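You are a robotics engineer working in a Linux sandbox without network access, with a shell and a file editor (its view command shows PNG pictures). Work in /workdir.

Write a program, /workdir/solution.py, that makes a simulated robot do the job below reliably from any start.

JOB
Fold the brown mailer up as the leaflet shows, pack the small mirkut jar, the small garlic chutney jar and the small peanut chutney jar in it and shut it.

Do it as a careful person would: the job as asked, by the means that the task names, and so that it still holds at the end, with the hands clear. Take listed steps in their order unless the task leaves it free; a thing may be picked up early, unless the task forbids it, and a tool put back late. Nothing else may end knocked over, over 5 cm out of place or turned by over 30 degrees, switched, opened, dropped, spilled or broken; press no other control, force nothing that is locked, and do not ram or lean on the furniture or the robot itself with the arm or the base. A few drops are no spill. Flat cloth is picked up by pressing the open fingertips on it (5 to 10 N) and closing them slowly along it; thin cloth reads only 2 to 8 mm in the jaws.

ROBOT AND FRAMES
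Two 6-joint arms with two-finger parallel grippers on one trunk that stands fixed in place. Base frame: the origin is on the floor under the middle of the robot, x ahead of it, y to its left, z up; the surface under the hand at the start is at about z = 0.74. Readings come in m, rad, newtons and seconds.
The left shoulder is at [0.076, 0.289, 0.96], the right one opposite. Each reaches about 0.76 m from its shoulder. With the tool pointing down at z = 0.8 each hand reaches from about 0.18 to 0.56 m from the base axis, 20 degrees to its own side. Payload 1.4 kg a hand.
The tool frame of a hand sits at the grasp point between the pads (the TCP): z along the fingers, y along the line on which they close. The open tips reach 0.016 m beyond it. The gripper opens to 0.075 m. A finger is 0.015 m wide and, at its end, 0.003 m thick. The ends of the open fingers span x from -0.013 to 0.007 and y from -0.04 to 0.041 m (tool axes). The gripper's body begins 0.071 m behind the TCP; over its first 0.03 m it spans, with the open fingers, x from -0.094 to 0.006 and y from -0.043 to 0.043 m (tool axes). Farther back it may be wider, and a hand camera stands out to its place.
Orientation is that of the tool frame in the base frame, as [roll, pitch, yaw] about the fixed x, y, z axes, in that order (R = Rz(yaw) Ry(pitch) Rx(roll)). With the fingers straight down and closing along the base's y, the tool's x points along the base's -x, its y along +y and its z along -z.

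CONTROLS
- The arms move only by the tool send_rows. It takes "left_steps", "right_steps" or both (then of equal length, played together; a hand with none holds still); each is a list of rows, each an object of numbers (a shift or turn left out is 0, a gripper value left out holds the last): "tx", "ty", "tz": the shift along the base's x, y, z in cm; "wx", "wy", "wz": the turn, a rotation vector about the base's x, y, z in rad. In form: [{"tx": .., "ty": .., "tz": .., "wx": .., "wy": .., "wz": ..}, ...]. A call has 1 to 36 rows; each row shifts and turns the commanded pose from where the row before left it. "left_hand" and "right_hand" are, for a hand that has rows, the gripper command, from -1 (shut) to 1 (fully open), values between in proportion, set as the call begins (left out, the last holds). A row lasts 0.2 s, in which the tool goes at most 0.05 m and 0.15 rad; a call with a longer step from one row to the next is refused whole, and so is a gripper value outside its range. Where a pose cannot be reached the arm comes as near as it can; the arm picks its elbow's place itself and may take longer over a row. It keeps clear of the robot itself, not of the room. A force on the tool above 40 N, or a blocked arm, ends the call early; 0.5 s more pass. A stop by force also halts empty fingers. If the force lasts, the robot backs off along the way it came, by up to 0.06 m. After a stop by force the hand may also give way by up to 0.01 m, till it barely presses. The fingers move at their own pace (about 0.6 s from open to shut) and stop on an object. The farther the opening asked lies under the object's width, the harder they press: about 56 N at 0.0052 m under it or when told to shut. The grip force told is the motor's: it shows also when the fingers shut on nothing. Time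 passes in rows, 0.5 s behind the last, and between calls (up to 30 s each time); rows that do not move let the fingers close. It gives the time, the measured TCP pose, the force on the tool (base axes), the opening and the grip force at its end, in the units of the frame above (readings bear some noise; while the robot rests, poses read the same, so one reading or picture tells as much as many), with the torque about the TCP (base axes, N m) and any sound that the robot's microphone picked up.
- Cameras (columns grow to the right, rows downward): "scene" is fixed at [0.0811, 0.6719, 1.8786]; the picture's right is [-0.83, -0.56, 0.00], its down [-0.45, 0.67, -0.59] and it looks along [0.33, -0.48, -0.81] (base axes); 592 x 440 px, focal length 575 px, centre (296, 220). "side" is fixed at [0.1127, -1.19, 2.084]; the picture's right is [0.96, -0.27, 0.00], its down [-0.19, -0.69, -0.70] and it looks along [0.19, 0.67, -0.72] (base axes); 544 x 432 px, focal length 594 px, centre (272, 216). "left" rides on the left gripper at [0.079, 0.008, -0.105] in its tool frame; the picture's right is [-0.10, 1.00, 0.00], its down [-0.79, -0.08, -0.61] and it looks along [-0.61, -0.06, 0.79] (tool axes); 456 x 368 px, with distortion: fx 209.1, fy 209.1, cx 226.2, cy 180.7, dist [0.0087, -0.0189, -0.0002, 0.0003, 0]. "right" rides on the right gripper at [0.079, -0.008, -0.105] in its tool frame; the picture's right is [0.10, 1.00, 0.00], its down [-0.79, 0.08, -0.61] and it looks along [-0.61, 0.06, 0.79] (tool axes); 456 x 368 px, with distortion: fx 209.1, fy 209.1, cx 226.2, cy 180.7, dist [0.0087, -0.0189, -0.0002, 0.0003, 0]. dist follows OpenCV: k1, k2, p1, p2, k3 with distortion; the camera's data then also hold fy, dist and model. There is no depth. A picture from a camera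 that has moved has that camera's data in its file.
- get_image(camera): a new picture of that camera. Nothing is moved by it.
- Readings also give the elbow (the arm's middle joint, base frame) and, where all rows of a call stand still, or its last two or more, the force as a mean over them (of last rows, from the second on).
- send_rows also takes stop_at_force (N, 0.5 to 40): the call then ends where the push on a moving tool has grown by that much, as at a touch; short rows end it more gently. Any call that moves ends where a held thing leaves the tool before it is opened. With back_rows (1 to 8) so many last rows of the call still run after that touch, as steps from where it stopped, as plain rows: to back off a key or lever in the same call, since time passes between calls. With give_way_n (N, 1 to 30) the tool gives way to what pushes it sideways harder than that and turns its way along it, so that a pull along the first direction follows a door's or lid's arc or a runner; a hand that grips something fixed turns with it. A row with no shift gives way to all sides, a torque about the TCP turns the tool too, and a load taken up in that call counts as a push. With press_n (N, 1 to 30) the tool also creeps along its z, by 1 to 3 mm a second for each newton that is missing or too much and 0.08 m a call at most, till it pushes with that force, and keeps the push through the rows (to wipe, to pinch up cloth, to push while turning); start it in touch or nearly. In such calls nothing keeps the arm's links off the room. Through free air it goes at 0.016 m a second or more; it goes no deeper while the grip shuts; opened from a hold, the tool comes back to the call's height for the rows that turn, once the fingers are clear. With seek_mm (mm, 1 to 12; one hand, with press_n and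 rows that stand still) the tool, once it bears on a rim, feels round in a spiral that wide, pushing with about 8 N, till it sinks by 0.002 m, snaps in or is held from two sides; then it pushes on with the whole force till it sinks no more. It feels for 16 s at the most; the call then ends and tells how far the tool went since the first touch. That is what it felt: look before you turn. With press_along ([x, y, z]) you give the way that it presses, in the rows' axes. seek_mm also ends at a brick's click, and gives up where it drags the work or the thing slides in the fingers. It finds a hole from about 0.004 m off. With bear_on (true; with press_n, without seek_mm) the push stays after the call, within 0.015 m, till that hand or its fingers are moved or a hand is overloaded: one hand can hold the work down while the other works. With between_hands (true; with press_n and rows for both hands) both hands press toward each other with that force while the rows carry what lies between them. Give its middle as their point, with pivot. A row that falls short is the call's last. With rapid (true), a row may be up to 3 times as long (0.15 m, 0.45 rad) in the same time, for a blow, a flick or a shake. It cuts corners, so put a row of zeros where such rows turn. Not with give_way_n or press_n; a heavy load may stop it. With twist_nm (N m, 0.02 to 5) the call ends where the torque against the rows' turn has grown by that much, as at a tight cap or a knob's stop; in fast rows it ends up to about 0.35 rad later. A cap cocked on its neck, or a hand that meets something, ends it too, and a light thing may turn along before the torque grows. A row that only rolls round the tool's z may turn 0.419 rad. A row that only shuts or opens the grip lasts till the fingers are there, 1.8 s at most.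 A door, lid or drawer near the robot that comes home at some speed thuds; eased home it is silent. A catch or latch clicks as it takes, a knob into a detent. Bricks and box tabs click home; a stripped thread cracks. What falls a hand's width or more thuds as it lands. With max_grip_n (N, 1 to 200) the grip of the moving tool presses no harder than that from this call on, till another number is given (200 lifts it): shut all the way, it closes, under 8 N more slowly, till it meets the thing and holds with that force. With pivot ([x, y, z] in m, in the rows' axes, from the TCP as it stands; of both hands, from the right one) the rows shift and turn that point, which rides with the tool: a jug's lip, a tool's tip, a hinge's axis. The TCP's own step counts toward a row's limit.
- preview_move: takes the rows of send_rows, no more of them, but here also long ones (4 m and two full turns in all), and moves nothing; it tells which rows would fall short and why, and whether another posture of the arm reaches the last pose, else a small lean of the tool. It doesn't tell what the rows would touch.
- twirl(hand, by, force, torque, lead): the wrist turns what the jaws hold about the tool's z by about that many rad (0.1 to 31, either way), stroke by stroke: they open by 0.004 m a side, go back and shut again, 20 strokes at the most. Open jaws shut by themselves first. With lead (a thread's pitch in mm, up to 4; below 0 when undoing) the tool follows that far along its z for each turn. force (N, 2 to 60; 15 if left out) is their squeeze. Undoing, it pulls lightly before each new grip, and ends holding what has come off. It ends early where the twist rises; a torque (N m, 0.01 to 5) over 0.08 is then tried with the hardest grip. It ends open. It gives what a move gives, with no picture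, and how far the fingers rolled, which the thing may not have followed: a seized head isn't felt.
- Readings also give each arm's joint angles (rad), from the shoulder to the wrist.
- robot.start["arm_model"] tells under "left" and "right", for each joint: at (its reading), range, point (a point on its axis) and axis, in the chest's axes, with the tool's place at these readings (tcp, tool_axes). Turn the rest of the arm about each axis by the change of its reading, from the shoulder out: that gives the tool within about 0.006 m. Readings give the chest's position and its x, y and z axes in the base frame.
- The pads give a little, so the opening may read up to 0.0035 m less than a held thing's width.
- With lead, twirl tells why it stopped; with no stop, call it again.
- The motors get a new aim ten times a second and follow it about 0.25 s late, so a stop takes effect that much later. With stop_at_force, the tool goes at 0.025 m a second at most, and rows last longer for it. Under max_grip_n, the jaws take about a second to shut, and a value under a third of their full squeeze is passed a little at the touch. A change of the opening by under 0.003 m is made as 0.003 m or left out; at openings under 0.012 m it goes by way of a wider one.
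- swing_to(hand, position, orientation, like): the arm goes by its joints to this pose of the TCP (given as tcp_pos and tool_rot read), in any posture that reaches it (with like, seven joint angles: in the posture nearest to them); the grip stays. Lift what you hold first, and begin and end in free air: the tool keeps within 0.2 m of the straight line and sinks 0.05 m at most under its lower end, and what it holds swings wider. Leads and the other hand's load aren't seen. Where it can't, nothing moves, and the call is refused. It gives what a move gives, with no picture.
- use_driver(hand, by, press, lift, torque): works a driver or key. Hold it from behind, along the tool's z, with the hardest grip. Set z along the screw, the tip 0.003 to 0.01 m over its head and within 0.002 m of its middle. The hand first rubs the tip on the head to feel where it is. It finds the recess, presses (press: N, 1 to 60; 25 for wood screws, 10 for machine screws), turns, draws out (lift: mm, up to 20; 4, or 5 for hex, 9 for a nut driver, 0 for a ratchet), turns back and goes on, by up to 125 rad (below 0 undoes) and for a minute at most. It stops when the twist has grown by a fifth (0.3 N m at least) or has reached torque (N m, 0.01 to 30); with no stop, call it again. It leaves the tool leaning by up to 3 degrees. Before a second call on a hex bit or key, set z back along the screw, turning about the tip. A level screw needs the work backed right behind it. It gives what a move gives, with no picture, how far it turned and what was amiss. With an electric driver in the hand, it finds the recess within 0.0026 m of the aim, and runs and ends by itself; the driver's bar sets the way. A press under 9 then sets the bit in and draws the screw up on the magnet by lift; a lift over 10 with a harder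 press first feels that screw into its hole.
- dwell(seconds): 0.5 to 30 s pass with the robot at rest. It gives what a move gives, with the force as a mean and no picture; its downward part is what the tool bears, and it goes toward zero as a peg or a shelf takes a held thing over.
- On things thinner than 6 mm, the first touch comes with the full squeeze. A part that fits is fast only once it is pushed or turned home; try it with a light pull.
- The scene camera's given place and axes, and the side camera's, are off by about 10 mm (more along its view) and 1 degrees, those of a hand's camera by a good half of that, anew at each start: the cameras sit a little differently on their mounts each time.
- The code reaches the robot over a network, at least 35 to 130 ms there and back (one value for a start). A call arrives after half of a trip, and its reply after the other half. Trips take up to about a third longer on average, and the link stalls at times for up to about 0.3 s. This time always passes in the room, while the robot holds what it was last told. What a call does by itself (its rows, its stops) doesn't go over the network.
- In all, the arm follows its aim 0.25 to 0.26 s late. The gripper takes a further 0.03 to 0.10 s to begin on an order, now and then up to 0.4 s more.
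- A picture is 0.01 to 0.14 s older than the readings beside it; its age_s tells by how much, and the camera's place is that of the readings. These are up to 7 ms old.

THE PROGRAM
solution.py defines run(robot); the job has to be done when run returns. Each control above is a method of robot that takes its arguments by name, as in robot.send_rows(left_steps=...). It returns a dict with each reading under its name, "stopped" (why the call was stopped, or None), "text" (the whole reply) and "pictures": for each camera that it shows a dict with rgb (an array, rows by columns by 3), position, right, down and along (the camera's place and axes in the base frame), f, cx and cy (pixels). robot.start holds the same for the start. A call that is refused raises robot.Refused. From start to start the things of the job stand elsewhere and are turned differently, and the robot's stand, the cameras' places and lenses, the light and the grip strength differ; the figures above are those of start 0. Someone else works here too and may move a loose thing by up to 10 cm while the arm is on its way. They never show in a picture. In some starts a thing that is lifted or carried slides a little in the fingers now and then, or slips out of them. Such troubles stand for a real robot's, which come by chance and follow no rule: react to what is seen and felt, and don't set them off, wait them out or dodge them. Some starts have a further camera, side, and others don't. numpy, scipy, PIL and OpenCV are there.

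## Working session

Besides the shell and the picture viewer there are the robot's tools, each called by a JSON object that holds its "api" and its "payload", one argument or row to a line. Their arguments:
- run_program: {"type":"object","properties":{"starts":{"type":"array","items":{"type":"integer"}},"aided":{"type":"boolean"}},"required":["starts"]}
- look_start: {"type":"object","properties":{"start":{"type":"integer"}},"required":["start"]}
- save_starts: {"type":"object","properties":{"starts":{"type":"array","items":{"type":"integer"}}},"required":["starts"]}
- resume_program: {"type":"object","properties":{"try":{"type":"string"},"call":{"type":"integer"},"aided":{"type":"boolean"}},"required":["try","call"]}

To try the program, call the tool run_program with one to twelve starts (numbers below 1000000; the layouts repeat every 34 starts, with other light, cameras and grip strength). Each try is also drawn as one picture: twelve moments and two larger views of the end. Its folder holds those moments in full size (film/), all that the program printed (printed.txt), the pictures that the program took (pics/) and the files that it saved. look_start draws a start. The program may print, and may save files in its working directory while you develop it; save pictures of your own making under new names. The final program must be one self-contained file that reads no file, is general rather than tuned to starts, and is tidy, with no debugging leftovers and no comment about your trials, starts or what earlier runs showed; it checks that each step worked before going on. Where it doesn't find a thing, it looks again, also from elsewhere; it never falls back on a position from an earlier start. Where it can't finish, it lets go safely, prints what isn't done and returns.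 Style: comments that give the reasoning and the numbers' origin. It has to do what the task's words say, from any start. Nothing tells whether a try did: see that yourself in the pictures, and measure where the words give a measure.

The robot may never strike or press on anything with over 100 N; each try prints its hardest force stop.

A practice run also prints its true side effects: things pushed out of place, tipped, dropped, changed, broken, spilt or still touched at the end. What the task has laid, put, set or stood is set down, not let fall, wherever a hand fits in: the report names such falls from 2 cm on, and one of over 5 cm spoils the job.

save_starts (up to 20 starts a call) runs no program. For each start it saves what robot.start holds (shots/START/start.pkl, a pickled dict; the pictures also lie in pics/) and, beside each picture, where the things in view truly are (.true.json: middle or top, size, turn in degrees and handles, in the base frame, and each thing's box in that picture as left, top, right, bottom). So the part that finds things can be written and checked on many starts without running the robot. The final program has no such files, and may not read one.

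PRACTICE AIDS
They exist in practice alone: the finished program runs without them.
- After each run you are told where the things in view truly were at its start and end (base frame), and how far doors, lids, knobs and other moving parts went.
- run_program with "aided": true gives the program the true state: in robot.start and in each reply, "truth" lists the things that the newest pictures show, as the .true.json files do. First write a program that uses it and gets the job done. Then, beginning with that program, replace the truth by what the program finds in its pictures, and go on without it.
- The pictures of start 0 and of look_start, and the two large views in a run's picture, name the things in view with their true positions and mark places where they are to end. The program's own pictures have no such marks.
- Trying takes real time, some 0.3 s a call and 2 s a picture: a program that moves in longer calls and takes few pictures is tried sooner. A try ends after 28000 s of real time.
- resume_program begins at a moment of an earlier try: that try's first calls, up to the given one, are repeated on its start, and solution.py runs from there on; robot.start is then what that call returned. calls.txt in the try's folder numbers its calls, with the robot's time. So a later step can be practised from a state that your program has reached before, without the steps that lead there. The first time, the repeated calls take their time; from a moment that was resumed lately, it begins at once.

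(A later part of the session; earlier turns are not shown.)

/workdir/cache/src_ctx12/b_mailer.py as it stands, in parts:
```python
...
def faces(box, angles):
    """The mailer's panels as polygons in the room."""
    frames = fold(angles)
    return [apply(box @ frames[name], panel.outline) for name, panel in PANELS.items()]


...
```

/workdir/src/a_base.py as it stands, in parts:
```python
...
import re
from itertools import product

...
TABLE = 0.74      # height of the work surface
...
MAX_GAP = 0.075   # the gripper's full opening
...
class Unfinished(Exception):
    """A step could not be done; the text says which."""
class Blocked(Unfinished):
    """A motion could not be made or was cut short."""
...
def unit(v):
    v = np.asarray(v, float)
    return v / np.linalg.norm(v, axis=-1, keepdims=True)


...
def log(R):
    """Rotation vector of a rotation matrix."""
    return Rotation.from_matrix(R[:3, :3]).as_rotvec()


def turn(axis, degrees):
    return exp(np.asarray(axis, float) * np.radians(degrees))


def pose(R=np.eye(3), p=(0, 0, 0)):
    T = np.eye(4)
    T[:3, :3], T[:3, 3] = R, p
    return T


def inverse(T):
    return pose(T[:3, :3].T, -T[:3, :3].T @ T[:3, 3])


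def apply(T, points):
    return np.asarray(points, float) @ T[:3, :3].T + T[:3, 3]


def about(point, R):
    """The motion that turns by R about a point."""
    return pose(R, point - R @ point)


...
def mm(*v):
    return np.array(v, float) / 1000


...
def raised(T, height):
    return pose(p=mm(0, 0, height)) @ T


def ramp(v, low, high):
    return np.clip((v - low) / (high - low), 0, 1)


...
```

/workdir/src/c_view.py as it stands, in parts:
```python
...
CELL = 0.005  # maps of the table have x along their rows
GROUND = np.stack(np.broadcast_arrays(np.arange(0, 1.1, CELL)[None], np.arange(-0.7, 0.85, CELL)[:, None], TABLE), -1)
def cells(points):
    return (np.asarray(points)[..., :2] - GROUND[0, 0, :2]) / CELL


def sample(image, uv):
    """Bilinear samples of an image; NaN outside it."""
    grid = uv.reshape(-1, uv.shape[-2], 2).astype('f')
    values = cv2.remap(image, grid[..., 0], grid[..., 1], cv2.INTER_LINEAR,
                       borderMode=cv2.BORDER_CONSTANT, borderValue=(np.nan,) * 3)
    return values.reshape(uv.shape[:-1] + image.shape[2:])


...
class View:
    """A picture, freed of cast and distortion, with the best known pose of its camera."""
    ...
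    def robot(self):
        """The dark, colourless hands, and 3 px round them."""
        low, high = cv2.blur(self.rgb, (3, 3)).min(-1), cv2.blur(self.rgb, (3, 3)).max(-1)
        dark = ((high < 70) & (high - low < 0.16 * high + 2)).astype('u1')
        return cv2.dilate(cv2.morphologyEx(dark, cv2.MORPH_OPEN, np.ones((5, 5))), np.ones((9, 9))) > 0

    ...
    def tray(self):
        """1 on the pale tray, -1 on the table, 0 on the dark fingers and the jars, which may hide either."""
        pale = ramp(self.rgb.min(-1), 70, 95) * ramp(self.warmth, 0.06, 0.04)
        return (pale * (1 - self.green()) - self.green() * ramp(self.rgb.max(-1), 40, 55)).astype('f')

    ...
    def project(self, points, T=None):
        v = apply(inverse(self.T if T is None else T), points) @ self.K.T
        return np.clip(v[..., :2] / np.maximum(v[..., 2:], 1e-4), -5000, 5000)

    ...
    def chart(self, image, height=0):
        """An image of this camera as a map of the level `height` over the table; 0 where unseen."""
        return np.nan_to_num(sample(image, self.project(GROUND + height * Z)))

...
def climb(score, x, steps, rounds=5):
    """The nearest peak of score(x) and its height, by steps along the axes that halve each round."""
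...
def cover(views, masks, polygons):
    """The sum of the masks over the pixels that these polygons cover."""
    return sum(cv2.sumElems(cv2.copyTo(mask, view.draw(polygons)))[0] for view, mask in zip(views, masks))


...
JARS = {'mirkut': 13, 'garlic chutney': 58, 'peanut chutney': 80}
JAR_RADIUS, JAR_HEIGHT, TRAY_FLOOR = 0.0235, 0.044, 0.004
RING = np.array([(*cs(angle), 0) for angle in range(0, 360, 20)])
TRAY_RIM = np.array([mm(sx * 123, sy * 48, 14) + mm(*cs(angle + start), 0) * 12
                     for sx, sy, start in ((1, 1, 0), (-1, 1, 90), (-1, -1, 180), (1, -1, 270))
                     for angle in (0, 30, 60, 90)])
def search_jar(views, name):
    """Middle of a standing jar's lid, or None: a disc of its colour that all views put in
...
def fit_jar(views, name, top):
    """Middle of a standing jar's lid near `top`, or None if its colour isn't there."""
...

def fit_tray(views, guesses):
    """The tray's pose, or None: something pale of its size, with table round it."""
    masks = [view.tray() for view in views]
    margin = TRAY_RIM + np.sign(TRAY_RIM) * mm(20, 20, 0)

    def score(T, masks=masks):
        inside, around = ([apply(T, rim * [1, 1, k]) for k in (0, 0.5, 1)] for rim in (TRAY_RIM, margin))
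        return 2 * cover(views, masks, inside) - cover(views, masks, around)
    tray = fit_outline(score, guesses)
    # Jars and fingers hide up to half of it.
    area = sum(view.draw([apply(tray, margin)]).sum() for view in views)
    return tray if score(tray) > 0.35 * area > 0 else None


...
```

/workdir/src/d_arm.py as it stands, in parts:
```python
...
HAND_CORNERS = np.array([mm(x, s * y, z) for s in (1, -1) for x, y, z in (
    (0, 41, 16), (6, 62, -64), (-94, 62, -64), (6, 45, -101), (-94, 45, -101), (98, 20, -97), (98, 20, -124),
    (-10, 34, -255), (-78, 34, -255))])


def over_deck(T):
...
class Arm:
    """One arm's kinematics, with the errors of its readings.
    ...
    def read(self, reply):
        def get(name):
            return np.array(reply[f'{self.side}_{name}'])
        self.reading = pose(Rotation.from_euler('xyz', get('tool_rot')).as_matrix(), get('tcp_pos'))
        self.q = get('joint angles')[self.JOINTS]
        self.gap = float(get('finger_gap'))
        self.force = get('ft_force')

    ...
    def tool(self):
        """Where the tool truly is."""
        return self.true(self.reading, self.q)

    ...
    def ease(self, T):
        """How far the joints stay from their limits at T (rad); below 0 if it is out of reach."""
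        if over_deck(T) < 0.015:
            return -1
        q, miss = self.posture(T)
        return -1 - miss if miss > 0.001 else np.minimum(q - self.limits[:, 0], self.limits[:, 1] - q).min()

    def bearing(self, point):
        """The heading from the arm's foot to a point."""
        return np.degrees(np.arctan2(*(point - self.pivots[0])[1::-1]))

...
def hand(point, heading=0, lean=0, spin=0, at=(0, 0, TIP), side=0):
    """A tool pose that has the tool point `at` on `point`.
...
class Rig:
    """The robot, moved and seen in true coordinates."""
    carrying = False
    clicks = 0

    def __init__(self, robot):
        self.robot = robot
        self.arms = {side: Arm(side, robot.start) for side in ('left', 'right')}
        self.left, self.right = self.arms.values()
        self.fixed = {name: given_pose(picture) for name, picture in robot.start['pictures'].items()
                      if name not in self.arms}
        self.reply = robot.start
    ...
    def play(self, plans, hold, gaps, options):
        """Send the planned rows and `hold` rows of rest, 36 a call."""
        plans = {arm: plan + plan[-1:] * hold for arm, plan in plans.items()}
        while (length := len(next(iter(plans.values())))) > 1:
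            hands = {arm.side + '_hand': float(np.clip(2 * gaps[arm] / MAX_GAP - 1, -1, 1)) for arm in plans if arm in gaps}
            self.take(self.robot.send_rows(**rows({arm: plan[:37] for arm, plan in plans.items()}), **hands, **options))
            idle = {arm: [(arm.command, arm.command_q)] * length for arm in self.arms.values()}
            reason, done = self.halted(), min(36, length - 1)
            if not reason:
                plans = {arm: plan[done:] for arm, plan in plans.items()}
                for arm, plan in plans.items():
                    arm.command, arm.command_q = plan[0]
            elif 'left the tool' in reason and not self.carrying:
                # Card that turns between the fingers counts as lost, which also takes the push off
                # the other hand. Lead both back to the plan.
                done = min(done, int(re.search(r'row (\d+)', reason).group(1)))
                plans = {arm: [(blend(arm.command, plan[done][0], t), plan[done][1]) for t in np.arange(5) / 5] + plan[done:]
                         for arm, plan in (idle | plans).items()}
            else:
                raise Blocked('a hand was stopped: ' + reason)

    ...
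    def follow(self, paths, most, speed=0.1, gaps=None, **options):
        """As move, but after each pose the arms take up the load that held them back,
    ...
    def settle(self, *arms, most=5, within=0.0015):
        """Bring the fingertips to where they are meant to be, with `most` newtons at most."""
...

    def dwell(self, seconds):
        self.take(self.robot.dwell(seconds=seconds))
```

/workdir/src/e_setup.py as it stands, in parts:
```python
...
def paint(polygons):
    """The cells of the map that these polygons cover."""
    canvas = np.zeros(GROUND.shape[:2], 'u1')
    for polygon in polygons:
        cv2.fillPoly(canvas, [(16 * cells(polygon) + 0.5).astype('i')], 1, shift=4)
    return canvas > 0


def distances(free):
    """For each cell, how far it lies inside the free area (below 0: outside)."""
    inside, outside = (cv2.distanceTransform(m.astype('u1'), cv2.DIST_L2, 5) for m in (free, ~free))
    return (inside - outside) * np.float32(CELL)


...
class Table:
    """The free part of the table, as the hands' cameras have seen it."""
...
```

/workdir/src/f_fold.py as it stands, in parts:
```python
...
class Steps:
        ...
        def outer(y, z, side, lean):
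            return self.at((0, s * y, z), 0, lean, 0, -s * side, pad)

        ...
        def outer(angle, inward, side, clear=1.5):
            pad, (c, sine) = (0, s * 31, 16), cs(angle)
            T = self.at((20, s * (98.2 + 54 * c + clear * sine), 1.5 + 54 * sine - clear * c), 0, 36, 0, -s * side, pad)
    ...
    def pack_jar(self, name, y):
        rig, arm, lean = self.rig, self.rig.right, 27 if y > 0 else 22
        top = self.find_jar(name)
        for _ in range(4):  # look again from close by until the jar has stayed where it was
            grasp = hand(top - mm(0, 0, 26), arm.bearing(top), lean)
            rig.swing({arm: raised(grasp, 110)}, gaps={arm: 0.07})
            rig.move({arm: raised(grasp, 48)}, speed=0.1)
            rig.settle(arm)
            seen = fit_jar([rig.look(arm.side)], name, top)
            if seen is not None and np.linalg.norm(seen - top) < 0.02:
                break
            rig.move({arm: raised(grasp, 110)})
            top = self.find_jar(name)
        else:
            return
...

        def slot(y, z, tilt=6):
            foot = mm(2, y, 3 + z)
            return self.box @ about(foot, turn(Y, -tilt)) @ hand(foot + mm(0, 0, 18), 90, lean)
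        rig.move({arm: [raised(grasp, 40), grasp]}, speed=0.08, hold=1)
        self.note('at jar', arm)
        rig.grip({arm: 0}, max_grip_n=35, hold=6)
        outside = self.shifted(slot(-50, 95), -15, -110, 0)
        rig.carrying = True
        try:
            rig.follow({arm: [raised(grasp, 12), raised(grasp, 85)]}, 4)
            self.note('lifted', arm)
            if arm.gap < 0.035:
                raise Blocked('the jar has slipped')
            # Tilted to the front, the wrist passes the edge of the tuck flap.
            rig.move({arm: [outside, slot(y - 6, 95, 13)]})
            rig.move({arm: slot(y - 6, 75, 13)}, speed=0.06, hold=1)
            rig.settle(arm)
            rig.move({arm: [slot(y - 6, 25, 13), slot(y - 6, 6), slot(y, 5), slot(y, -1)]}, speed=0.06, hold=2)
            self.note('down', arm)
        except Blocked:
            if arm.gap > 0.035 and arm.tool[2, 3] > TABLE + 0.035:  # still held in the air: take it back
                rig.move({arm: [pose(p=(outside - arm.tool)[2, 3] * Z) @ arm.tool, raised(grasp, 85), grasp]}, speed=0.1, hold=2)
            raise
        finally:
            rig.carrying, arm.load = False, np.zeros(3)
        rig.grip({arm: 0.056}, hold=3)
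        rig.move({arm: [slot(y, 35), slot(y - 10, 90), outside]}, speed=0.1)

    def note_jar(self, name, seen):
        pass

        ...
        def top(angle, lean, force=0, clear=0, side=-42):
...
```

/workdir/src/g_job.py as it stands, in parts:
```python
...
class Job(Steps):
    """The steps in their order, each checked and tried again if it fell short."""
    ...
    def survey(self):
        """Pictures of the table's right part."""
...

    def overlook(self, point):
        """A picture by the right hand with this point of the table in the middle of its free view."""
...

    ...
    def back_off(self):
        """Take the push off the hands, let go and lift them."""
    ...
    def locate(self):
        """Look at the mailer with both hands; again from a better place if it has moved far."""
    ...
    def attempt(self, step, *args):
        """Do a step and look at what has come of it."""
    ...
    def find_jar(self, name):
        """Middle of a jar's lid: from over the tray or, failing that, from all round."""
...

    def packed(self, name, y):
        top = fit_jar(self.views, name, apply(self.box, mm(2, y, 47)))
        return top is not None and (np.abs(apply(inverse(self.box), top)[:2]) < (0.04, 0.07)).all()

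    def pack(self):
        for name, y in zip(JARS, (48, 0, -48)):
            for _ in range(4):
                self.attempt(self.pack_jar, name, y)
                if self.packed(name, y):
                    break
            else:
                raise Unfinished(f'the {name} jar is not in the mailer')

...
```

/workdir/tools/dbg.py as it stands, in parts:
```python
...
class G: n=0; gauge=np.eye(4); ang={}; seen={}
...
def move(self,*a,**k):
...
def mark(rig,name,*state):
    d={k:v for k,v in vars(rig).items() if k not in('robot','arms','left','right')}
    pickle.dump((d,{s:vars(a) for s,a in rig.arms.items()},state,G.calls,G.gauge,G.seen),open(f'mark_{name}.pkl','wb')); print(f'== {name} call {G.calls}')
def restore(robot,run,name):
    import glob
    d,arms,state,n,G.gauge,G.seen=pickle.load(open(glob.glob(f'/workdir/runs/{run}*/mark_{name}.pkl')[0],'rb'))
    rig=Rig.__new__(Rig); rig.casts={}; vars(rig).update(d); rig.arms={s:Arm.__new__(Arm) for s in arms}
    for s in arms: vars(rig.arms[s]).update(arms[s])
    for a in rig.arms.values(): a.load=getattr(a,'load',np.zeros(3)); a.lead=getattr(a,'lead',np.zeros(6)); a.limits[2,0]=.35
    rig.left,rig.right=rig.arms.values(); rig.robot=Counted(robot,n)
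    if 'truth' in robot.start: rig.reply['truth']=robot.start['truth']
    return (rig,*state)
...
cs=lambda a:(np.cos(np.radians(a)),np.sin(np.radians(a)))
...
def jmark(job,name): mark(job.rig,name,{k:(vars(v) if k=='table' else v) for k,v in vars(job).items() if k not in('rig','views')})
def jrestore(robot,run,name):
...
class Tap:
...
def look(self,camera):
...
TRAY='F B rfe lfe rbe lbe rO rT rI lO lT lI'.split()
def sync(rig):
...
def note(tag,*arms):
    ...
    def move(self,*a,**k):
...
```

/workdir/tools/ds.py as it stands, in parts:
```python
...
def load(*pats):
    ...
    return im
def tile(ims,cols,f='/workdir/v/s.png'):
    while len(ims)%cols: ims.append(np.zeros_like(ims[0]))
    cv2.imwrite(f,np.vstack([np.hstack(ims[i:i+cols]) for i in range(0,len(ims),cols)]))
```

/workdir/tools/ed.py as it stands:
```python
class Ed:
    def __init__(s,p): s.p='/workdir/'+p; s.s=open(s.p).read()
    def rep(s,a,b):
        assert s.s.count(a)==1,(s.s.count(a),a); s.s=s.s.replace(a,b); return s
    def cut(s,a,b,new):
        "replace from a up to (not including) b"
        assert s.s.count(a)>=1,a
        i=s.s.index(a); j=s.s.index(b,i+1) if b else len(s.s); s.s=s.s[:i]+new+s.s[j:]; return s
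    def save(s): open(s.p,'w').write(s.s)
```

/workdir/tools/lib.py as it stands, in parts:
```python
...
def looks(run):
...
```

```bash
cd /workdir && python3 - <<'E'
exec(open('/workdir/tools/ed.py').read())
Ed('src/c_view.py').rep('''def fit_tray(views, guesses):''','''def spot_jar(views, name, free):
    """Rough middle of a jar that may lie on its side, or None: where on the `free` part
    of the map the views agree best on its colour."""
    maps = [cv2.GaussianBlur(view.chart(view.lid(JARS[name]), 0.03), (0, 0), 0.015 / CELL) for view in views]
    score = np.sqrt(maps).sum(0) * free
    j, i = np.unravel_index(score.argmax(), score.shape)
    return GROUND[j, i] + 0.026 * Z if score[j, i] > 0.5 else None


def jar_pose(x, y, z, tilt, heading):
    """The frame in a jar's middle, with z toward its lid; its foot points along `heading`."""
    return pose(turn(Z, heading) @ turn(Y, -tilt), (x, y, z))


def fit_fallen_jar(views, name, middle):
    """The five numbers of jar_pose for a jar near `middle`, whichever way up it is."""
    masks = []
    for view in views:
        red, green, blue = cv2.split(np.log(view.rgb + 3))
        coloured = ramp(np.hypot(green - blue, red - green), 0.4, 0.6) * (1 - view.green())
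        others = sum(view.lid(hue) for other, hue in JARS.items() if other != name)
        # The body shows its contents and a label that is as pale as the tray.
        body = coloured * (0.8 - others) - 0.1 - view.green()
        masks.append([(mask * ~view.robot()).astype('f') for mask in (body, 2 * view.lid(JARS[name]) - 1)])

    def score(x):
        T, total = jar_pose(*x), 0
        for view, (body, lid) in zip(views, masks):
            eye = apply(inverse(T), view.T[:3, 3])
            across = JAR_RADIUS * unit(np.cross(Z, eye))

            def barrel(*heights):  # looks like its two ends and the section between them
                ends = np.outer(heights, Z) / 1000
                return [apply(T, part) for part in (*(end + JAR_RADIUS * RING for end in ends), np.r_[ends + across, ends[::-1] - across])]
            (near, front), (far, back) = ((barrel(11, 22), lid), (barrel(-22, 11), body))[::1 if eye[2] > 0.011 else -1]
            total += cover([view], [front], near) + cover([view], [back], near + far) - cover([view], [back], near)
        return total
    steps = [0.008, 0.008, 0.004, 20, 20]
    starts = [(0, 0), (180, 0), *((90, heading) for heading in range(0, 360, 45))]
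    tops = sorted((climb(score, [*middle, *start], steps, 1) for start in starts), key=lambda top: -top[1])
    x = max((climb(score, x, steps, 4) for x, _ in tops[:3]), key=lambda top: top[1])[0]
    axis = jar_pose(*x)[:3, 2]
    return np.r_[x[:3], np.degrees([np.arccos(axis[2]), np.arctan2(-axis[1], -axis[0])])]


def fit_tray(views, guesses):''').save()
Ed('src/d_arm.py').rep('''    (-10, 34, -255), (-78, 34, -255))])
''','''    (-10, 34, -255), (-78, 34, -255))])
HAND_HULL = np.vstack([np.linspace(a, b, 5) for a, b in combinations(HAND_CORNERS, 2)])
''').save()
Ed('src/a_base.py').rep('import product','import combinations, product').save()
Ed('src/g_job.py').rep('''    def packed(self, name, y):''','''    def hand_room(self, T, jars):
        """How far a hand at T keeps from the open mailer, the jars with these lids and what else is on the table."""
        points = apply(T, HAND_HULL)
        local, height = apply(inverse(self.box), points), points[:, 2] - TABLE
        rooms = [(np.abs(local - mm(*middle)) - mm(*half)).max(1)  # the walls; the lid with its flaps
                 for middle, half in (((0, 0, 0), (60, 100, 70)), ((65, 0, 0), (35, 150, 245)))]
        rooms += [np.maximum(np.linalg.norm((points - top)[:, :2], axis=1) - JAR_RADIUS, points[:, 2] - top[2]) for top in jars]
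        rooms.append(np.maximum(sample(self.table.room, cells([points]))[0], height - 0.1))
        return np.nanmin(rooms)

    def examine_jar(self, name):
        """The five numbers of a jar's pose after a fall, and the lids of the jars that stand about."""
        rig, arm = self.rig, self.rig.right
        views = [self.overlook(self.tray[:3, 3])] + self.survey()
        middle = spot_jar(views, name, self.table.free)
        if middle is None:
            raise Unfinished(f'the {name} jar is not to be seen')
        others = [top for other in JARS if other != name and (top := search_jar(views, other)) is not None]
        views = []
        for heading in (-70, 0, 70):
            poses = [hand(middle, arm.bearing(middle) + heading * share, lean, at=mm(-5, 0, far))
                     for share in (1, 0.6) for far in (150, 240) for lean in (15, 30)]
            rig.swing({arm: max(poses, key=lambda T: min(arm.ease(T), self.hand_room(T, others), 0.02))}, hold=2)
            views.append(rig.look(arm.side))
        return fit_fallen_jar(views, name, middle), others

    def righting(self, jar, others):
        """The tool poses in which a fallen jar is taken and set down again, on a bare part of the table.

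        Leaning by more than 40 degrees either way, the hand would touch the table. A jar tips
        over at 47 degrees, so it stands up by itself from 25. If the wrist can't turn it
        that far, it is first laid with its lid toward the arm.
        """
        arm, (*middle, tilt, heading) = self.rig.right, jar
        bare = np.minimum(distances(self.table.free), distances(~paint([apply(self.tray, TRAY_RIM), *faces(self.box, {})[:1]])))
        spots = [spot for spot in (mm(x, y, 1000 * TABLE) for y in range(-100, -450, -50) for x in (400, 360, 440))
                 if sample(bare, cells([[spot]])) > 0.045]

        def good(T):
            return self.hand_room(T, others) > 0.006 and arm.ease(T) > 0.04 and arm.ease(raised(T, 100)) > 0
        heading = arm.bearing(middle) if tilt > 150 else heading
        grips = [(lean, T) for lean in (40, 28, 15, 0, -15, -30) for spin in (0, 180)
                 if good(T := hand(middle, heading, lean, spin, mm(0, 0, 8)))]
        for least, most, turns in ((0, 25, (80, -80, 0, 40, -40)), (90, 110, (0, 30, -30, 60, -60, 80, -80))):
            for lean, grip in grips:
                rest = max(least, tilt - lean - 40)
                for spot, swing in product(spots, turns) if rest <= most and lean - tilt + rest < 45 else ():
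                    height = JAR_RADIUS * cs(rest)[1] + JAR_HEIGHT / 2 * abs(cs(rest)[0])
                    # Upright, the fingers point to where the lid was.
                    end = jar_pose(*spot + height * Z, rest, arm.bearing(spot) + swing + 180 * (least == 0))
                    if good(T := end @ inverse(jar_pose(*middle, tilt, heading)) @ grip):
                        return grip, T
        return None

    def stand_up(self, name):
        """Stand a jar up again if it has fallen over."""
        rig, arm = self.rig, self.rig.right
        for _ in range(4):
            jar, others = self.examine_jar(name)
            self.note_fallen(name, jar)
            if jar[3] < 25 or not (plan := self.righting(jar, others)):
                return
            grip, end = plan
            try:
                rig.swing({arm: raised(grip, 100)}, gaps={arm: MAX_GAP})
                rig.move({arm: raised(grip, 45)}, speed=0.1)
                rig.settle(arm)
                rig.move({arm: grip}, speed=0.06, hold=1)
                rig.grip({arm: 0}, max_grip_n=35, hold=6)
                with rig.carrying(arm):
                    rig.move({arm: raised(grip, 90)}, speed=0.1)
                    rig.swing({arm: raised(end, 90)}, speed=0.15)
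                    rig.move({arm: raised(end, 15)}, speed=0.1)
                    rig.settle(arm)
                    rig.move({arm: raised(end, -2)}, speed=0.04, hold=2)
                self.note('stood', arm)
                rig.grip({arm: MAX_GAP})
                rig.move({arm: raised(end, 100)}, speed=0.1)
            except Blocked as reason:
                print('BLOCKED', reason)
                self.back_off()

    def note_fallen(self, name, jar):
        pass

    def packed(self, name, y):''').save()
Ed('src/d_arm.py').rep("    carrying = False\n","    laden = False\n").rep("not self.carrying:","not self.laden:").rep('''    def dwell(self, seconds):''','''    @contextmanager
    def carrying(self, arm):
        """Meanwhile a thing that leaves the fingers ends the motion."""
        self.laden = True
        try:
            yield
        finally:
            self.laden, arm.load = False, np.zeros(3)

    def dwell(self, seconds):''').save()
Ed('src/a_base.py').rep('from itertools','from contextlib import contextmanager\nfrom itertools').save()
Ed('src/f_fold.py').cut('''        rig.carrying = True
''','''        rig.grip({arm: 0.056}, hold=3)''','''        with rig.carrying(arm):
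            try:
                rig.follow({arm: [raised(grasp, 12), raised(grasp, 85)]}, 4)
                self.note('lifted', arm)
                if arm.gap < 0.035:
                    raise Blocked('the jar has slipped')
                # Tilted to the front, the wrist passes the edge of the tuck flap.
                rig.move({arm: [outside, slot(y - 6, 95, 13)]})
                rig.move({arm: slot(y - 6, 75, 13)}, speed=0.06, hold=1)
                rig.settle(arm)
                rig.move({arm: [slot(y - 6, 25, 13), slot(y - 6, 6), slot(y, 5), slot(y, -1)]}, speed=0.06, hold=2)
                self.note('down', arm)
            except Blocked:
                if arm.gap > 0.035 and arm.tool[2, 3] > TABLE + 0.035:  # still held in the air: take it back
                    rig.move({arm: [pose(p=(outside - arm.tool)[2, 3] * Z) @ arm.tool, raised(grasp, 85), grasp]}, speed=0.1, hold=2)
                raise
''').save()
E
cat >> tools/dbg.py <<'E'
def _nf(self,name,jar):
    t=G.seen.get(f'small {name} jar'); print('   fallen',jar[:3]*1e3,jar[3:].round(), ('err',(jar[:3]-apply(G.gauge,np.array(t['centre'])))*1e3,'true tilt',t.get('tilt'),'yaw',t['yaw']) if t else '')
Job.note_fallen=_nf
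E
sed -i "s/d={k:v for k,v in vars(rig).items() if k not in('robot','arms','left','right')}/d={k:v for k,v in vars(rig).items() if k not in('robot','arms','left','right','carrying')}/; s/rig.casts={}; vars(rig).update(d);/rig.casts={}; d.pop('carrying',0); vars(rig).update(d);/" tools/dbg.py
grep -n "def faces" -A8 src/b_mailer.py
cat > /tmp/a.py <<'E'
exec(open('/workdir/tools/lib.py').read())
import time
V=[(f,v(),seen,g) for f,v,T,seen,g in looks('076_start48') if int(f.split('_')[-2]) in (78,79,82,83,84)]
d=pickle.load(open('/workdir/runs/076_start48/mark_pack_jar_g2.pkl','rb')); st=d[2][0]; free=st['table']['free']
for name in ('garlic chutney','peanut chutney'):
    vs=[v for f,v,s,g in V[2:]]; t0=time.time()
    m=spot_jar(vs,name,free); print(m, apply(V[-1][3],np.array(V[-1][2][f'small {name} jar']['centre'])))
    print(fit_fallen_jar(vs[1:],name,m), time.time()-t0)
# planner
job=Job.__new__(Job); vars(job).update(st); job.table=Table.__new__(Table); vars(job.table).update(st['table'])
R=Arm.__new__(Arm); vars(R).update(d[1]['right']); job.rig=type('r',(),{'right':R})
others=[np.array([.5,-.225,.788])]
for p in ((.508,-.31),(.45,-.15),(.55,-.38)):
  o=''
  for tilt,h in [(90,h) for h in range(0,360,45)]+[(178,0)]:
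    t0=time.time(); P=job.righting(np.r_[p,.767,tilt,h],others)
    if P is None: o+=f' {h}:NONE'; continue
    J=P[1]@inverse(P[0])@jar_pose(*p,.767,tilt,h); o+=f" {h}:l{np.degrees(np.arccos(-P[0][2,2])):.0f}>t{np.degrees(np.arccos(J[2,2])):.0f}@{J[0,3]*100:.0f},{J[1,3]*100:.0f}({time.time()-t0:.1f}s)"
  print(p,o)
E
python3 /tmp/a.py
```

```text
56:def faces(box, angles):
57-    """The mailer's panels as polygons in the room."""
58-    frames = fold(angles)
59-    return [apply(box @ frames[name], panel.outline) for name, panel in PANELS.items()]
60-
61-
62-def panel_map():
63-    """The flat blank at one cell a mm, from -300 mm on: the number of the panel there, or -1."""
64-    canvas = np.full((600, 600), -1, 'i')
[ 0.5   -0.285  0.766] [ 0.512 -0.288  0.771]
[ 0.516 -0.285  0.759 77.5   -7.5  ] 0.6277215480804443
[ 0.555 -0.225  0.766] [ 0.55  -0.225  0.766]
[   0.547   -0.226    0.762   12.5   -145.   ] 0.5520741939544678
(0.508, -0.31)  0:l40>t10@36,-10(0.2s) 45:l40>t10@36,-10(0.1s) 90:l28>t22@40,-10(0.0s) 135:l0>t90@40,-10(0.1s) 180:l0>t90@40,-10(0.2s) 225:l0>t90@40,-10(0.1s) 270:l15>t90@40,-10(0.0s) 315:l15>t90@40,-10(0.1s) 0:l40>t98@36,-10(0.2s)
(0.45, -0.15)  0:l40>t10@36,-10(0.2s) 45:l40>t10@36,-10(0.2s) 90:l15>t90@40,-10(0.0s) 135:l15>t90@40,-10(0.0s) 180:l0>t90@40,-10(0.1s) 225:l0>t90@40,-10(0.1s) 270:l0>t90@40,-10(0.0s) 315:l40>t10@36,-10(0.1s) 0:l40>t98@36,-10(0.2s)
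(0.55, -0.38)  0:l40>t10@36,-10(0.2s) 45:NONE 90:l0>t90@40,-10(0.0s) 135:l30>t90@40,-10(0.1s) 180:l15>t90@40,-10(0.2s) 225:NONE 270:l40>t10@36,-10(0.1s) 315:l40>t10@36,-10(0.1s) 0:l40>t98@36,-10(0.2s)
```

```bash
cd /workdir && python3 - <<'E'
exec(open('/workdir/tools/ed.py').read())
Ed('src/g_job.py').rep("height - 0.1))","height - 0.07))").rep('''                self.attempt(self.pack_jar, name, y)
                if self.packed(name, y):
                    break
''','''                if fell:
                    self.attempt(self.stand_up, name)
                self.attempt(self.pack_jar, name, y)
                if self.packed(name, y):
                    break
                fell = True
''').rep('''    def pack(self):
''','''    def pack(self):
        fell = False  # a jar that falls may also knock the others over
''').save()
Ed('src/c_view.py').rep("return np.r_[x[:3], np.degrees(","return np.r_[x[:2], np.clip(x[2], TABLE + 0.023, TABLE + 0.036), np.degrees(").save()
E
tools/mk.sh <<'E'
def run(robot):
    job=self=jrestore(robot,'076_start48','pack_jar_g'); rig=job.rig; arm=rig.right; G.hide=TRAY
    sync(rig); job.locate(); name='garlic chutney'
    for p,h,lean,z in (((.40,-.17),0,-25,45),((.40,-.2),70,-25,45),((.42,-.15),-40,-25,45),((.47,-.33),-80,-20,70),((.40,-.2),-20,-28,80)):
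        try:
            top=job.find_jar(name); top[2]=apply(G.gauge,np.array(G.seen[f'small {name} jar']['centre']))[2]+.022
            g=hand(top-mm(0,0,26),arm.bearing(top),30); rig.swing({arm:raised(g,110)},gaps={arm:.075}); rig.move({arm:raised(g,48)}); rig.settle(arm)
            seen=fit_jar([rig.look('right')],name,top); g=pose(p=seen-top)@g; rig.move({arm:g},speed=.08); rig.grip({arm:0},max_grip_n=35,hold=6); rig.move({arm:raised(g,90)})
            P=np.r_[p,TABLE+z/1e3]; T=max((hand(P,arm.bearing(P)+h,l) for l in (lean,lean+5,lean+10)),key=lambda T:min(arm.ease(T),.01))
            rig.swing({arm:raised(T,60)}); rig.move({arm:T}); rig.grip({arm:.075},hold=8); rig.move({arm:raised(T,80)})
            print('TRIAL',p,h); job.stand_up(name)
        except Unfinished as e: print('X',e); job.back_off()
    jmark(job,'trials'); job.locate()
    print('\n'*1900)
E
```

```text
(no output)
```

{"api": "resume_program", "payload": {
  "try": "076_start48",
  "call": 725,
  "aided": true
}}

```text
start 48: the program crashed; ended at 821 s after 67 calls; force stops 1, the hardest at 76 N; side effects: gift tray was pushed out of place; small garlic chutney jar was let fall 4 cm into its place; picture: runs/080_start48/film.png
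truly, at the start (base frame, m): brown mailer middle [0.378, 0.208, 0.741], turned -72.0 degrees; small mirkut jar middle [0.411, -0.312, 0.766], turned 23.0 degrees; brown mailer inside top [0.382, 0.209, 0.743], turned -72.0 degrees; small garlic chutney jar middle [0.406, -0.23, 0.766], turned 23.0 degrees; small peanut chutney jar middle [0.402, -0.148, 0.766], turned 23.0 degrees; jar tray middle [0.406, -0.23, 0.747], turned 93.0 degrees; brown mailer right front ear middle [0.33, 0.067, 0.741], turned to -0.0 degrees (shut 90.0, open 0.0); brown mailer front wall middle [0.293, 0.181, 0.741], turned to 0.0 degrees (shut 90.0, open 0.0); brown mailer right inner wall middle [0.44, 0.012, 0.741], turned to 0.0 degrees (shut 90.0, open 0.0); brown mailer right outer wall middle [0.418, 0.082, 0.741], turned to -0.0 degrees (shut 90.0, open 0.0); brown mailer right wall top middle [0.429, 0.047, 0.741], turned to 0.0 degrees (shut 90.0, open 0.0); brown mailer left front ear middle [0.258, 0.296, 0.741], turned to -0.0 degrees (shut 90.0, open 0.0); brown mailer right back ear middle [0.499, 0.12, 0.741], turned to 0.0 degrees (shut 90.0, open 0.0); brown mailer back wall middle [0.464, 0.235, 0.741], turned to -0.0 degrees (shut 90.0, open 0.0); brown mailer left outer wall middle [0.339, 0.334, 0.741], turned to -0.0 degrees (shut 90.0, open 0.0); brown mailer left wall top middle [0.328, 0.369, 0.741], turned to 0.0 degrees (shut 90.0, open 0.0)
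truly, at the end (base frame, m): brown mailer middle [0.429, 0.106, 0.741], turned -88.0 degrees; small mirkut jar middle [0.429, 0.156, 0.765], turned 123.0 degrees; brown mailer inside top [0.433, 0.106, 0.743], turned -88.0 degrees; small garlic chutney jar middle [0.506, -0.233, 0.772], turned 22.0 degrees; small peanut chutney jar middle [0.552, -0.242, 0.768], turned 24.0 degrees; jar tray middle [0.553, -0.324, 0.747], turned 93.0 degrees; brown mailer left lid wing middle [0.483, 0.22, 0.863], turned to -0.3 degrees (shut 90.0, open 0.0); brown mailer left wall top middle [0.426, 0.201, 0.808], turned to 92.9 degrees (shut 90.0, open 0.0); brown mailer left front ear middle [0.394, 0.2, 0.774], turned to 89.5 degrees (shut 90.0, open 0.0); brown mailer tuck flap middle [0.488, 0.108, 0.948], turned to -0.0 degrees (shut 90.0, open 0.0); brown mailer left outer wall middle [0.425, 0.204, 0.775], turned to 89.6 degrees (shut 90.0, open 0.0); brown mailer left inner wall middle [0.426, 0.197, 0.775], turned to 86.5 degrees (shut 90.0, open 0.0); brown mailer lid middle [0.487, 0.108, 0.863], turned to 0.1 degrees (shut 90.0, open 0.0); brown mailer left back ear middle [0.457, 0.202, 0.774], turned to 89.5 degrees (shut 90.0, open 0.0); brown mailer front wall middle [0.372, 0.104, 0.775], turned to 89.3 degrees (shut 90.0, open 0.0); brown mailer right lid wing middle [0.49, -0.004, 0.863], turned to 0.8 degrees (shut 90.0, open 0.0)
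truly, parts that move: brown mailer right front ear turns from 90 (shut) to 0 (open) degrees: -0 at the start, -33.8 to 144.8 on the way, 89.5 at the end; brown mailer front wall turns from 90 (shut) to 0 (open) degrees: 0 at the start, -0.6 to 148.4 on the way, 89.3 at the end; brown mailer right inner wall turns from 90 (shut) to 0 (open) degrees: 0 at the start, 0 to 111.8 on the way, 93.6 at the end; brown mailer right outer wall turns from 90 (shut) to 0 (open) degrees: -0 at the start, -0 to 90.4 on the way, 89.6 at the end; brown mailer right wall top turns from 90 (shut) to 0 (open) degrees: 0 at the start, 0 to 85.9 on the way, 85.8 at the end; brown mailer left front ear turns from 90 (shut) to 0 (open) degrees: -0 at the start, -33.8 to 144.1 on the way, 89.5 at the end; brown mailer right back ear turns from 90 (shut) to 0 (open) degrees: 0 at the start, -25 to 138.3 on the way, 89.5 at the end; brown mailer back wall turns from 90 (shut) to 0 (open) degrees: -0 at the start, -0 to 146.7 on the way, 89.2 at the end
LOC [768] : (419,119,4) F89 B89 rfe90 lfe90 rbe90 lbe90 rO90 rT86 rI94 lO90 lT93 lI86
   extra {'stopped in row 5 (right hand)': 'the held thing left the tool; the commanded pose is now the measured one'}
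   STOP stopped in row 5 (right hand): the held thing left the tool; the commanded pose is now the measured one
   MISS 13 mm
TRIAL (0.4, -0.17) 0
   fallen [ 509. -218.  764.] [ 20. 180.] ('err', array([ 1.8, -0.6, -8. ]), 'true tilt', 20, 'yaw', 22.0)
Traceback (most recent call last):
  File "solution.py", line 2426, in run
    seen=fit_jar([rig.look('right')],name,top); g=pose(p=seen-top)@g; rig.move({arm:g},speed=.08); rig.grip({arm:0},max_grip_n=35,hold=6); rig.move({arm:raised(g,90)})
                                                         ~~~~^~~~
TypeError: unsupported operand type(s) for -: 'NoneType' and 'float'
```

```bash
cd /workdir && ls runs/080_start48 | grep -v "look_\|snap_" | tr '\n' ' '; grep -v preview runs/080_start48/calls.txt | tail -42 | head -24 | cut -c1-170; grep -rl "let fall" runs/*/ 2>/dev/null | head
```

```text
calls.txt film film.png pics printed.txt solution.py 726 766.9 s swing_to
727 767.6 s swing_to
729 768.5 s send_rows
730 768.5 s get_image
731 768.6 s get_image
733 771.6 s send_rows
734 771.6 s get_image
736 773.0 s send_rows
738 774.2 s send_rows
740 775.3 s send_rows
742 776.3 s send_rows
743 776.4 s get_image
745 777.7 s send_rows
747 780.9 s send_rows
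749 782.2 s send_rows
751 785.1 s send_rows
752 787.2 s send_rows
753 787.9 s swing_to
755 789.0 s send_rows
757 792.3 s send_rows
759 793.5 s send_rows
761 795.6 s send_rows
762 795.7 s get_image
764 797.8 s send_rows
```

View /workdir/runs/080_start48/film.png

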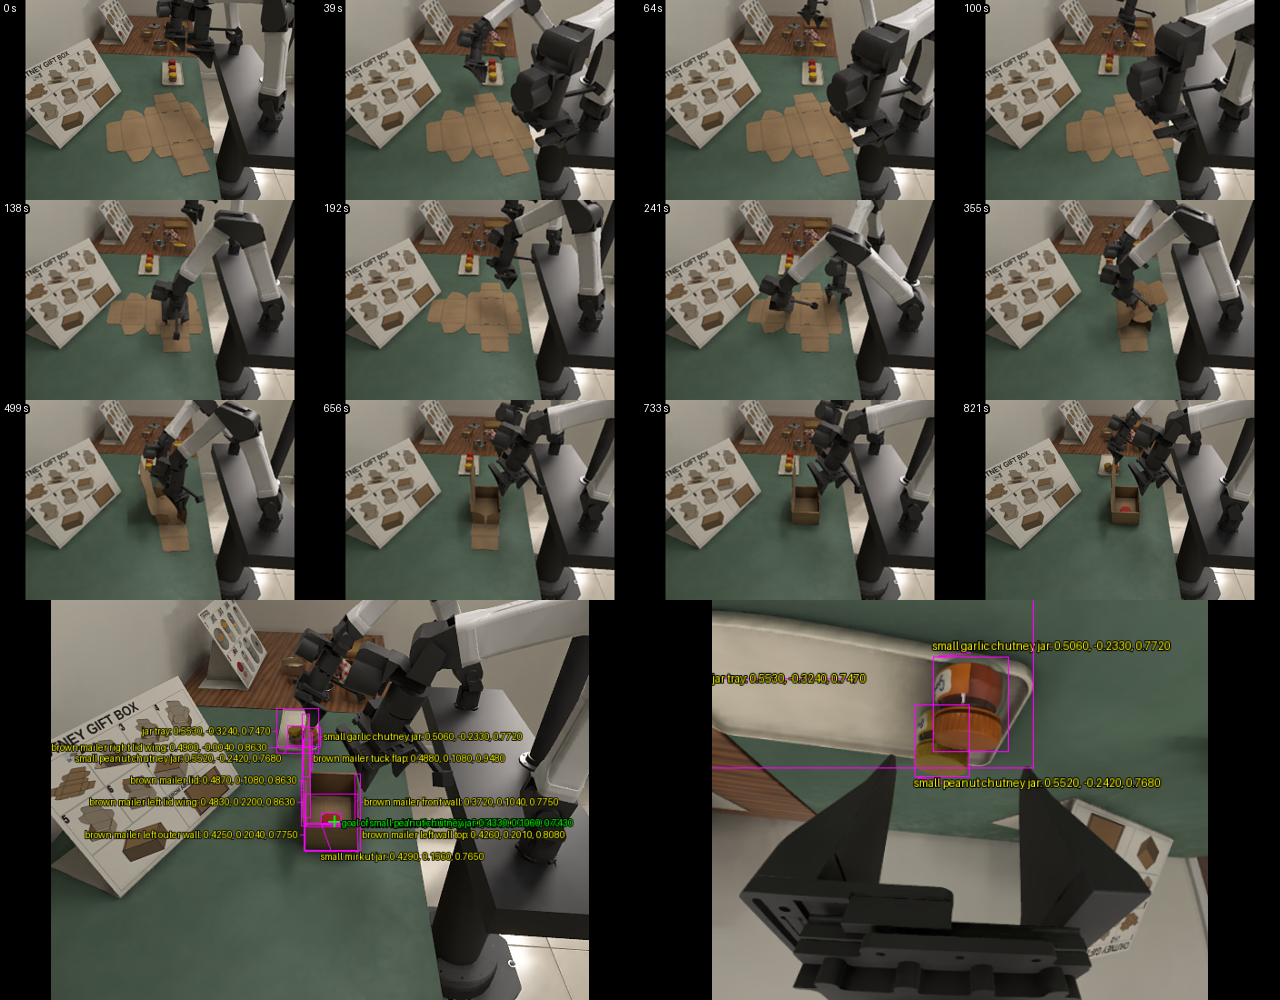

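```bash
cd /workdir && cat > /tmp/a.py <<'E'
exec(open('/workdir/tools/lib.py').read())
d=pickle.load(open('/workdir/runs/076_start48/mark_pack_jar_g.pkl','rb')); cast=np.median(d[0]['casts']['right'],0); print(cast)
F=sorted(glob.glob('/workdir/runs/080_start48/look*right.pkl')); tiles=[]
for f in F[-6:]:
    p,T,seen,g=pickle.load(open(f,'rb')); v=View(p,T,cast); c=apply(g,np.array(seen['small garlic chutney jar']['centre']))
    u=v.project(np.array([c]))[0].astype(int); crop=lambda a:np.pad(a,((70,70),(70,70),(0,0)))[u[1]:u[1]+140,u[0]:u[0]+140]
    m=v.lid(58); r,g_,b=cv2.split(np.log(v.rgb+3)); ut=v.project(np.array([c+[.006,0,.021]]))[0].astype(int)
    print(f[-13:],search_jar([v],'garlic chutney'),np.degrees(np.arctan2(g_-b,r-g_))[ut[1],ut[0]].round(),np.hypot(g_-b,r-g_)[ut[1],ut[0]].round(2),v.rgb[ut[1],ut[0]].round())
    tiles.append(np.vstack([crop(v.rgb.clip(0,255).astype('u1')[:,:,::-1]),crop((m[...,None].repeat(3,2)*255).astype('u1'))]))
cv2.imwrite('/workdir/v/s.png',cv2.resize(np.hstack(tiles),None,fx=1.5,fy=1.5))
E
python3 /tmp/a.py
```

```text
[0.01 0.01]
008_right.pkl [ 0.51  -0.21   0.788] 56.0 1.13 [159.  84.  31.]
009_right.pkl [ 0.51  -0.215  0.788] 55.0 1.1 [141.  74.  28.]
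010_right.pkl [ 0.51  -0.22   0.788] 54.0 1.03 [133.  71.  29.]
011_right.pkl [ 0.51  -0.22   0.788] 55.0 1.12 [143.  74.  28.]
012_right.pkl [ 0.51  -0.22   0.788] 57.0 1.13 [158.  83.  30.]
013_right.pkl [ 0.505 -0.22   0.788] 47.0 0.7 [128.  78.  45.]
```

View /workdir/v/s.png

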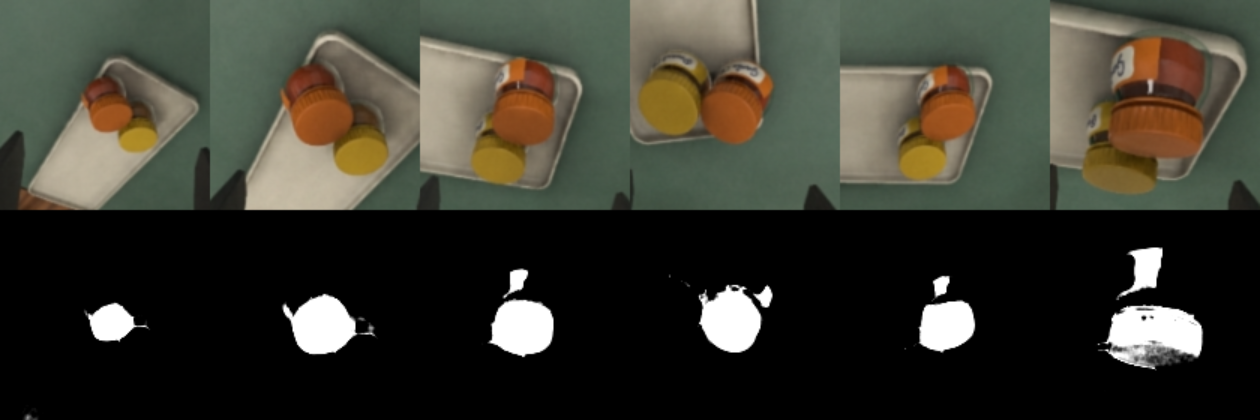

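```bash
cd /workdir; python3 - <<'E'
exec(open('/workdir/tools/ed.py').read())
Ed('src/g_job.py').rep("jar[3] < 25 or","jar[3] < 14 or").save()
Ed('src/f_fold.py').rep("rig.move({arm: raised(grasp, 48)}, speed=0.1)","rig.move({arm: raised(grasp, 70)}, speed=0.1)").save()
E
tools/mk.sh <<'E'
def run(robot):
    job=self=jrestore(robot,'076_start48','pack_jar_g'); rig=job.rig; arm=rig.right; G.hide=TRAY
    sync(rig); job.locate(); name='garlic chutney'
    for p,h,lean,z in (((.40,-.17),0,-25,45),((.40,-.17),0,-25,45),((.40,-.2),70,-25,45),((.42,-.15),-40,-25,45),((.47,-.33),-80,-20,70),((.40,-.2),-20,-28,80)):
        try:
            top=job.find_jar(name)
            g=hand(top-mm(0,0,26),arm.bearing(top),30); rig.swing({arm:raised(g,110)},gaps={arm:.075}); rig.move({arm:raised(g,70)}); rig.settle(arm)
            seen=fit_jar([rig.look('right')],name,top)
            if seen is None: print('no fit'); seen=top
            job.note_jar(name,seen)
            g=pose(p=seen-top)@g; rig.move({arm:g},speed=.08); rig.grip({arm:0},max_grip_n=35,hold=6); rig.move({arm:raised(g,90)})
            P=np.r_[p,TABLE+z/1e3]; T=max((hand(P,arm.bearing(P)+h,l) for l in (lean,lean+5,lean+10)),key=lambda T:min(arm.ease(T),.01))
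            rig.swing({arm:raised(T,60)}); rig.move({arm:T}); rig.grip({arm:.075},hold=8); rig.move({arm:raised(T,80)})
            print('TRIAL',p,h); job.stand_up(name)
        except Unfinished as e: print('X',e); job.back_off()
    jmark(job,'trials'); job.locate()
    print('\n'*1900)
E
```

```text
(no output)
```

{"api": "resume_program", "payload": {
  "try": "076_start48",
  "call": 725,
  "aided": true
}}

```text
start 48: the program ran to its end; ended at 1520 s after 812 calls; force stops 0; side effects: gift tray was pushed out of place; small garlic chutney jar was let fall 4 cm into its place; picture: runs/081_start48/film.png
truly, at the start (base frame, m): brown mailer middle [0.378, 0.208, 0.741], turned -72.0 degrees; small mirkut jar middle [0.411, -0.312, 0.766], turned 23.0 degrees; brown mailer inside top [0.382, 0.209, 0.743], turned -72.0 degrees; small garlic chutney jar middle [0.406, -0.23, 0.766], turned 23.0 degrees; small peanut chutney jar middle [0.402, -0.148, 0.766], turned 23.0 degrees; jar tray middle [0.406, -0.23, 0.747], turned 93.0 degrees; brown mailer right front ear middle [0.33, 0.067, 0.741], turned to -0.0 degrees (shut 90.0, open 0.0); brown mailer front wall middle [0.293, 0.181, 0.741], turned to 0.0 degrees (shut 90.0, open 0.0); brown mailer right inner wall middle [0.44, 0.012, 0.741], turned to 0.0 degrees (shut 90.0, open 0.0); brown mailer right outer wall middle [0.418, 0.082, 0.741], turned to -0.0 degrees (shut 90.0, open 0.0); brown mailer right wall top middle [0.429, 0.047, 0.741], turned to 0.0 degrees (shut 90.0, open 0.0); brown mailer left front ear middle [0.258, 0.296, 0.741], turned to -0.0 degrees (shut 90.0, open 0.0); brown mailer right back ear middle [0.499, 0.12, 0.741], turned to 0.0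 degrees (shut 90.0, open 0.0); brown mailer back wall middle [0.464, 0.235, 0.741], turned to -0.0 degrees (shut 90.0, open 0.0); brown mailer left outer wall middle [0.339, 0.334, 0.741], turned to -0.0 degrees (shut 90.0, open 0.0); brown mailer left wall top middle [0.328, 0.369, 0.741], turned to 0.0 degrees (shut 90.0, open 0.0)
truly, at the end (base frame, m): brown mailer middle [0.429, 0.106, 0.741], turned -88.0 degrees; small mirkut jar middle [0.429, 0.156, 0.765], turned 123.0 degrees; brown mailer inside top [0.433, 0.106, 0.743], turned -88.0 degrees; small garlic chutney jar middle [0.433, -0.217, 0.763], turned -99.0 degrees; small peanut chutney jar middle [0.557, -0.24, 0.766], turned 21.0 degrees; brown mailer right lid wing middle [0.49, -0.004, 0.863], turned to 0.8 degrees (shut 90.0, open 0.0); brown mailer right wall top middle [0.432, 0.011, 0.809], turned to 85.8 degrees (shut 90.0, open 0.0); brown mailer left lid wing middle [0.483, 0.22, 0.863], turned to -0.3 degrees (shut 90.0, open 0.0); brown mailer left wall top middle [0.426, 0.201, 0.808], turned to 92.9 degrees (shut 90.0, open 0.0); brown mailer right front ear middle [0.4, 0.01, 0.774], turned to 89.5 degrees (shut 90.0, open 0.0); brown mailer tuck flap middle [0.488, 0.108, 0.948], turned to -0.0 degrees (shut 90.0, open 0.0); brown mailer right outer wall middle [0.432, 0.007, 0.775], turned to 89.6 degrees (shut 90.0, open 0.0); brown mailer right inner wall middle [0.431, 0.015, 0.776], turned to 93.6 degrees (shut 90.0, open 0.0); brown mailer left outer wall middle [0.425, 0.204, 0.775], turned to 89.6 degrees (shut 90.0, open 0.0); brown mailer left inner wall middle [0.426, 0.197, 0.775], turned to 86.5 degrees (shut 90.0, open 0.0); brown mailer lid middle [0.487, 0.108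, 0.863], turned to 0.1 degrees (shut 90.0, open 0.0)
truly, parts that move: brown mailer right front ear turns from 90 (shut) to 0 (open) degrees: -0 at the start, -0 to 89.5 on the way, 89.5 at the end; brown mailer front wall turns from 90 (shut) to 0 (open) degrees: 0 at the start, 0 to 89.3 on the way, 89.3 at the end; brown mailer right inner wall turns from 90 (shut) to 0 (open) degrees: 0 at the start, 0 to 93.6 on the way, 93.6 at the end; brown mailer right outer wall turns from 90 (shut) to 0 (open) degrees: -0 at the start, -0 to 89.6 on the way, 89.6 at the end; brown mailer right wall top turns from 90 (shut) to 0 (open) degrees: 0 at the start, 0 to 85.8 on the way, 85.8 at the end; brown mailer left front ear turns from 90 (shut) to 0 (open) degrees: -0 at the start, -0 to 89.5 on the way, 89.5 at the end; brown mailer right back ear turns from 90 (shut) to 0 (open) degrees: 0 at the start, 0 to 89.5 on the way, 89.5 at the end; brown mailer back wall turns from 90 (shut) to 0 (open) degrees: -0 at the start, -0 to 89.2 on the way, 89.2 at the end
6, 1.8, 0. ]), 'true tilt', 93, 'yaw', 49.0)
[1413] stood: (429,106,0) y2 t0 
    r tip[ -30.8 -215.8   17.5] lag[-1.5 -0.5 -3.9][0. 0. 0.] E[ 0.   0.1 -1.4] g44.6
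   fallen [ 402. -106.  763.] [100.  10.] ('err', array([ 2.5, -0.2,  0. ]), 'true tilt', 93, 'yaw', -177.0)
[1457] stood: (429,106,0) y2 t0 
    r tip[ -34.7 -211.1   22.1] lag[ 0.4 -0.2 -1.6][ 0.  0. -0.] E[ 0.1  0.2 -0.4] g44.6
   fallen [ 408. -105.  763.] [ 10. -15.] ('err', array([4.4, 1.7, 1. ]), 'true tilt', 0, 'yaw', -70.0)
   jar err [-9.6 -3.8  4. ]
X a place is out of reach
== trials call 1532
LOC [1520] : (419,119,4)
```

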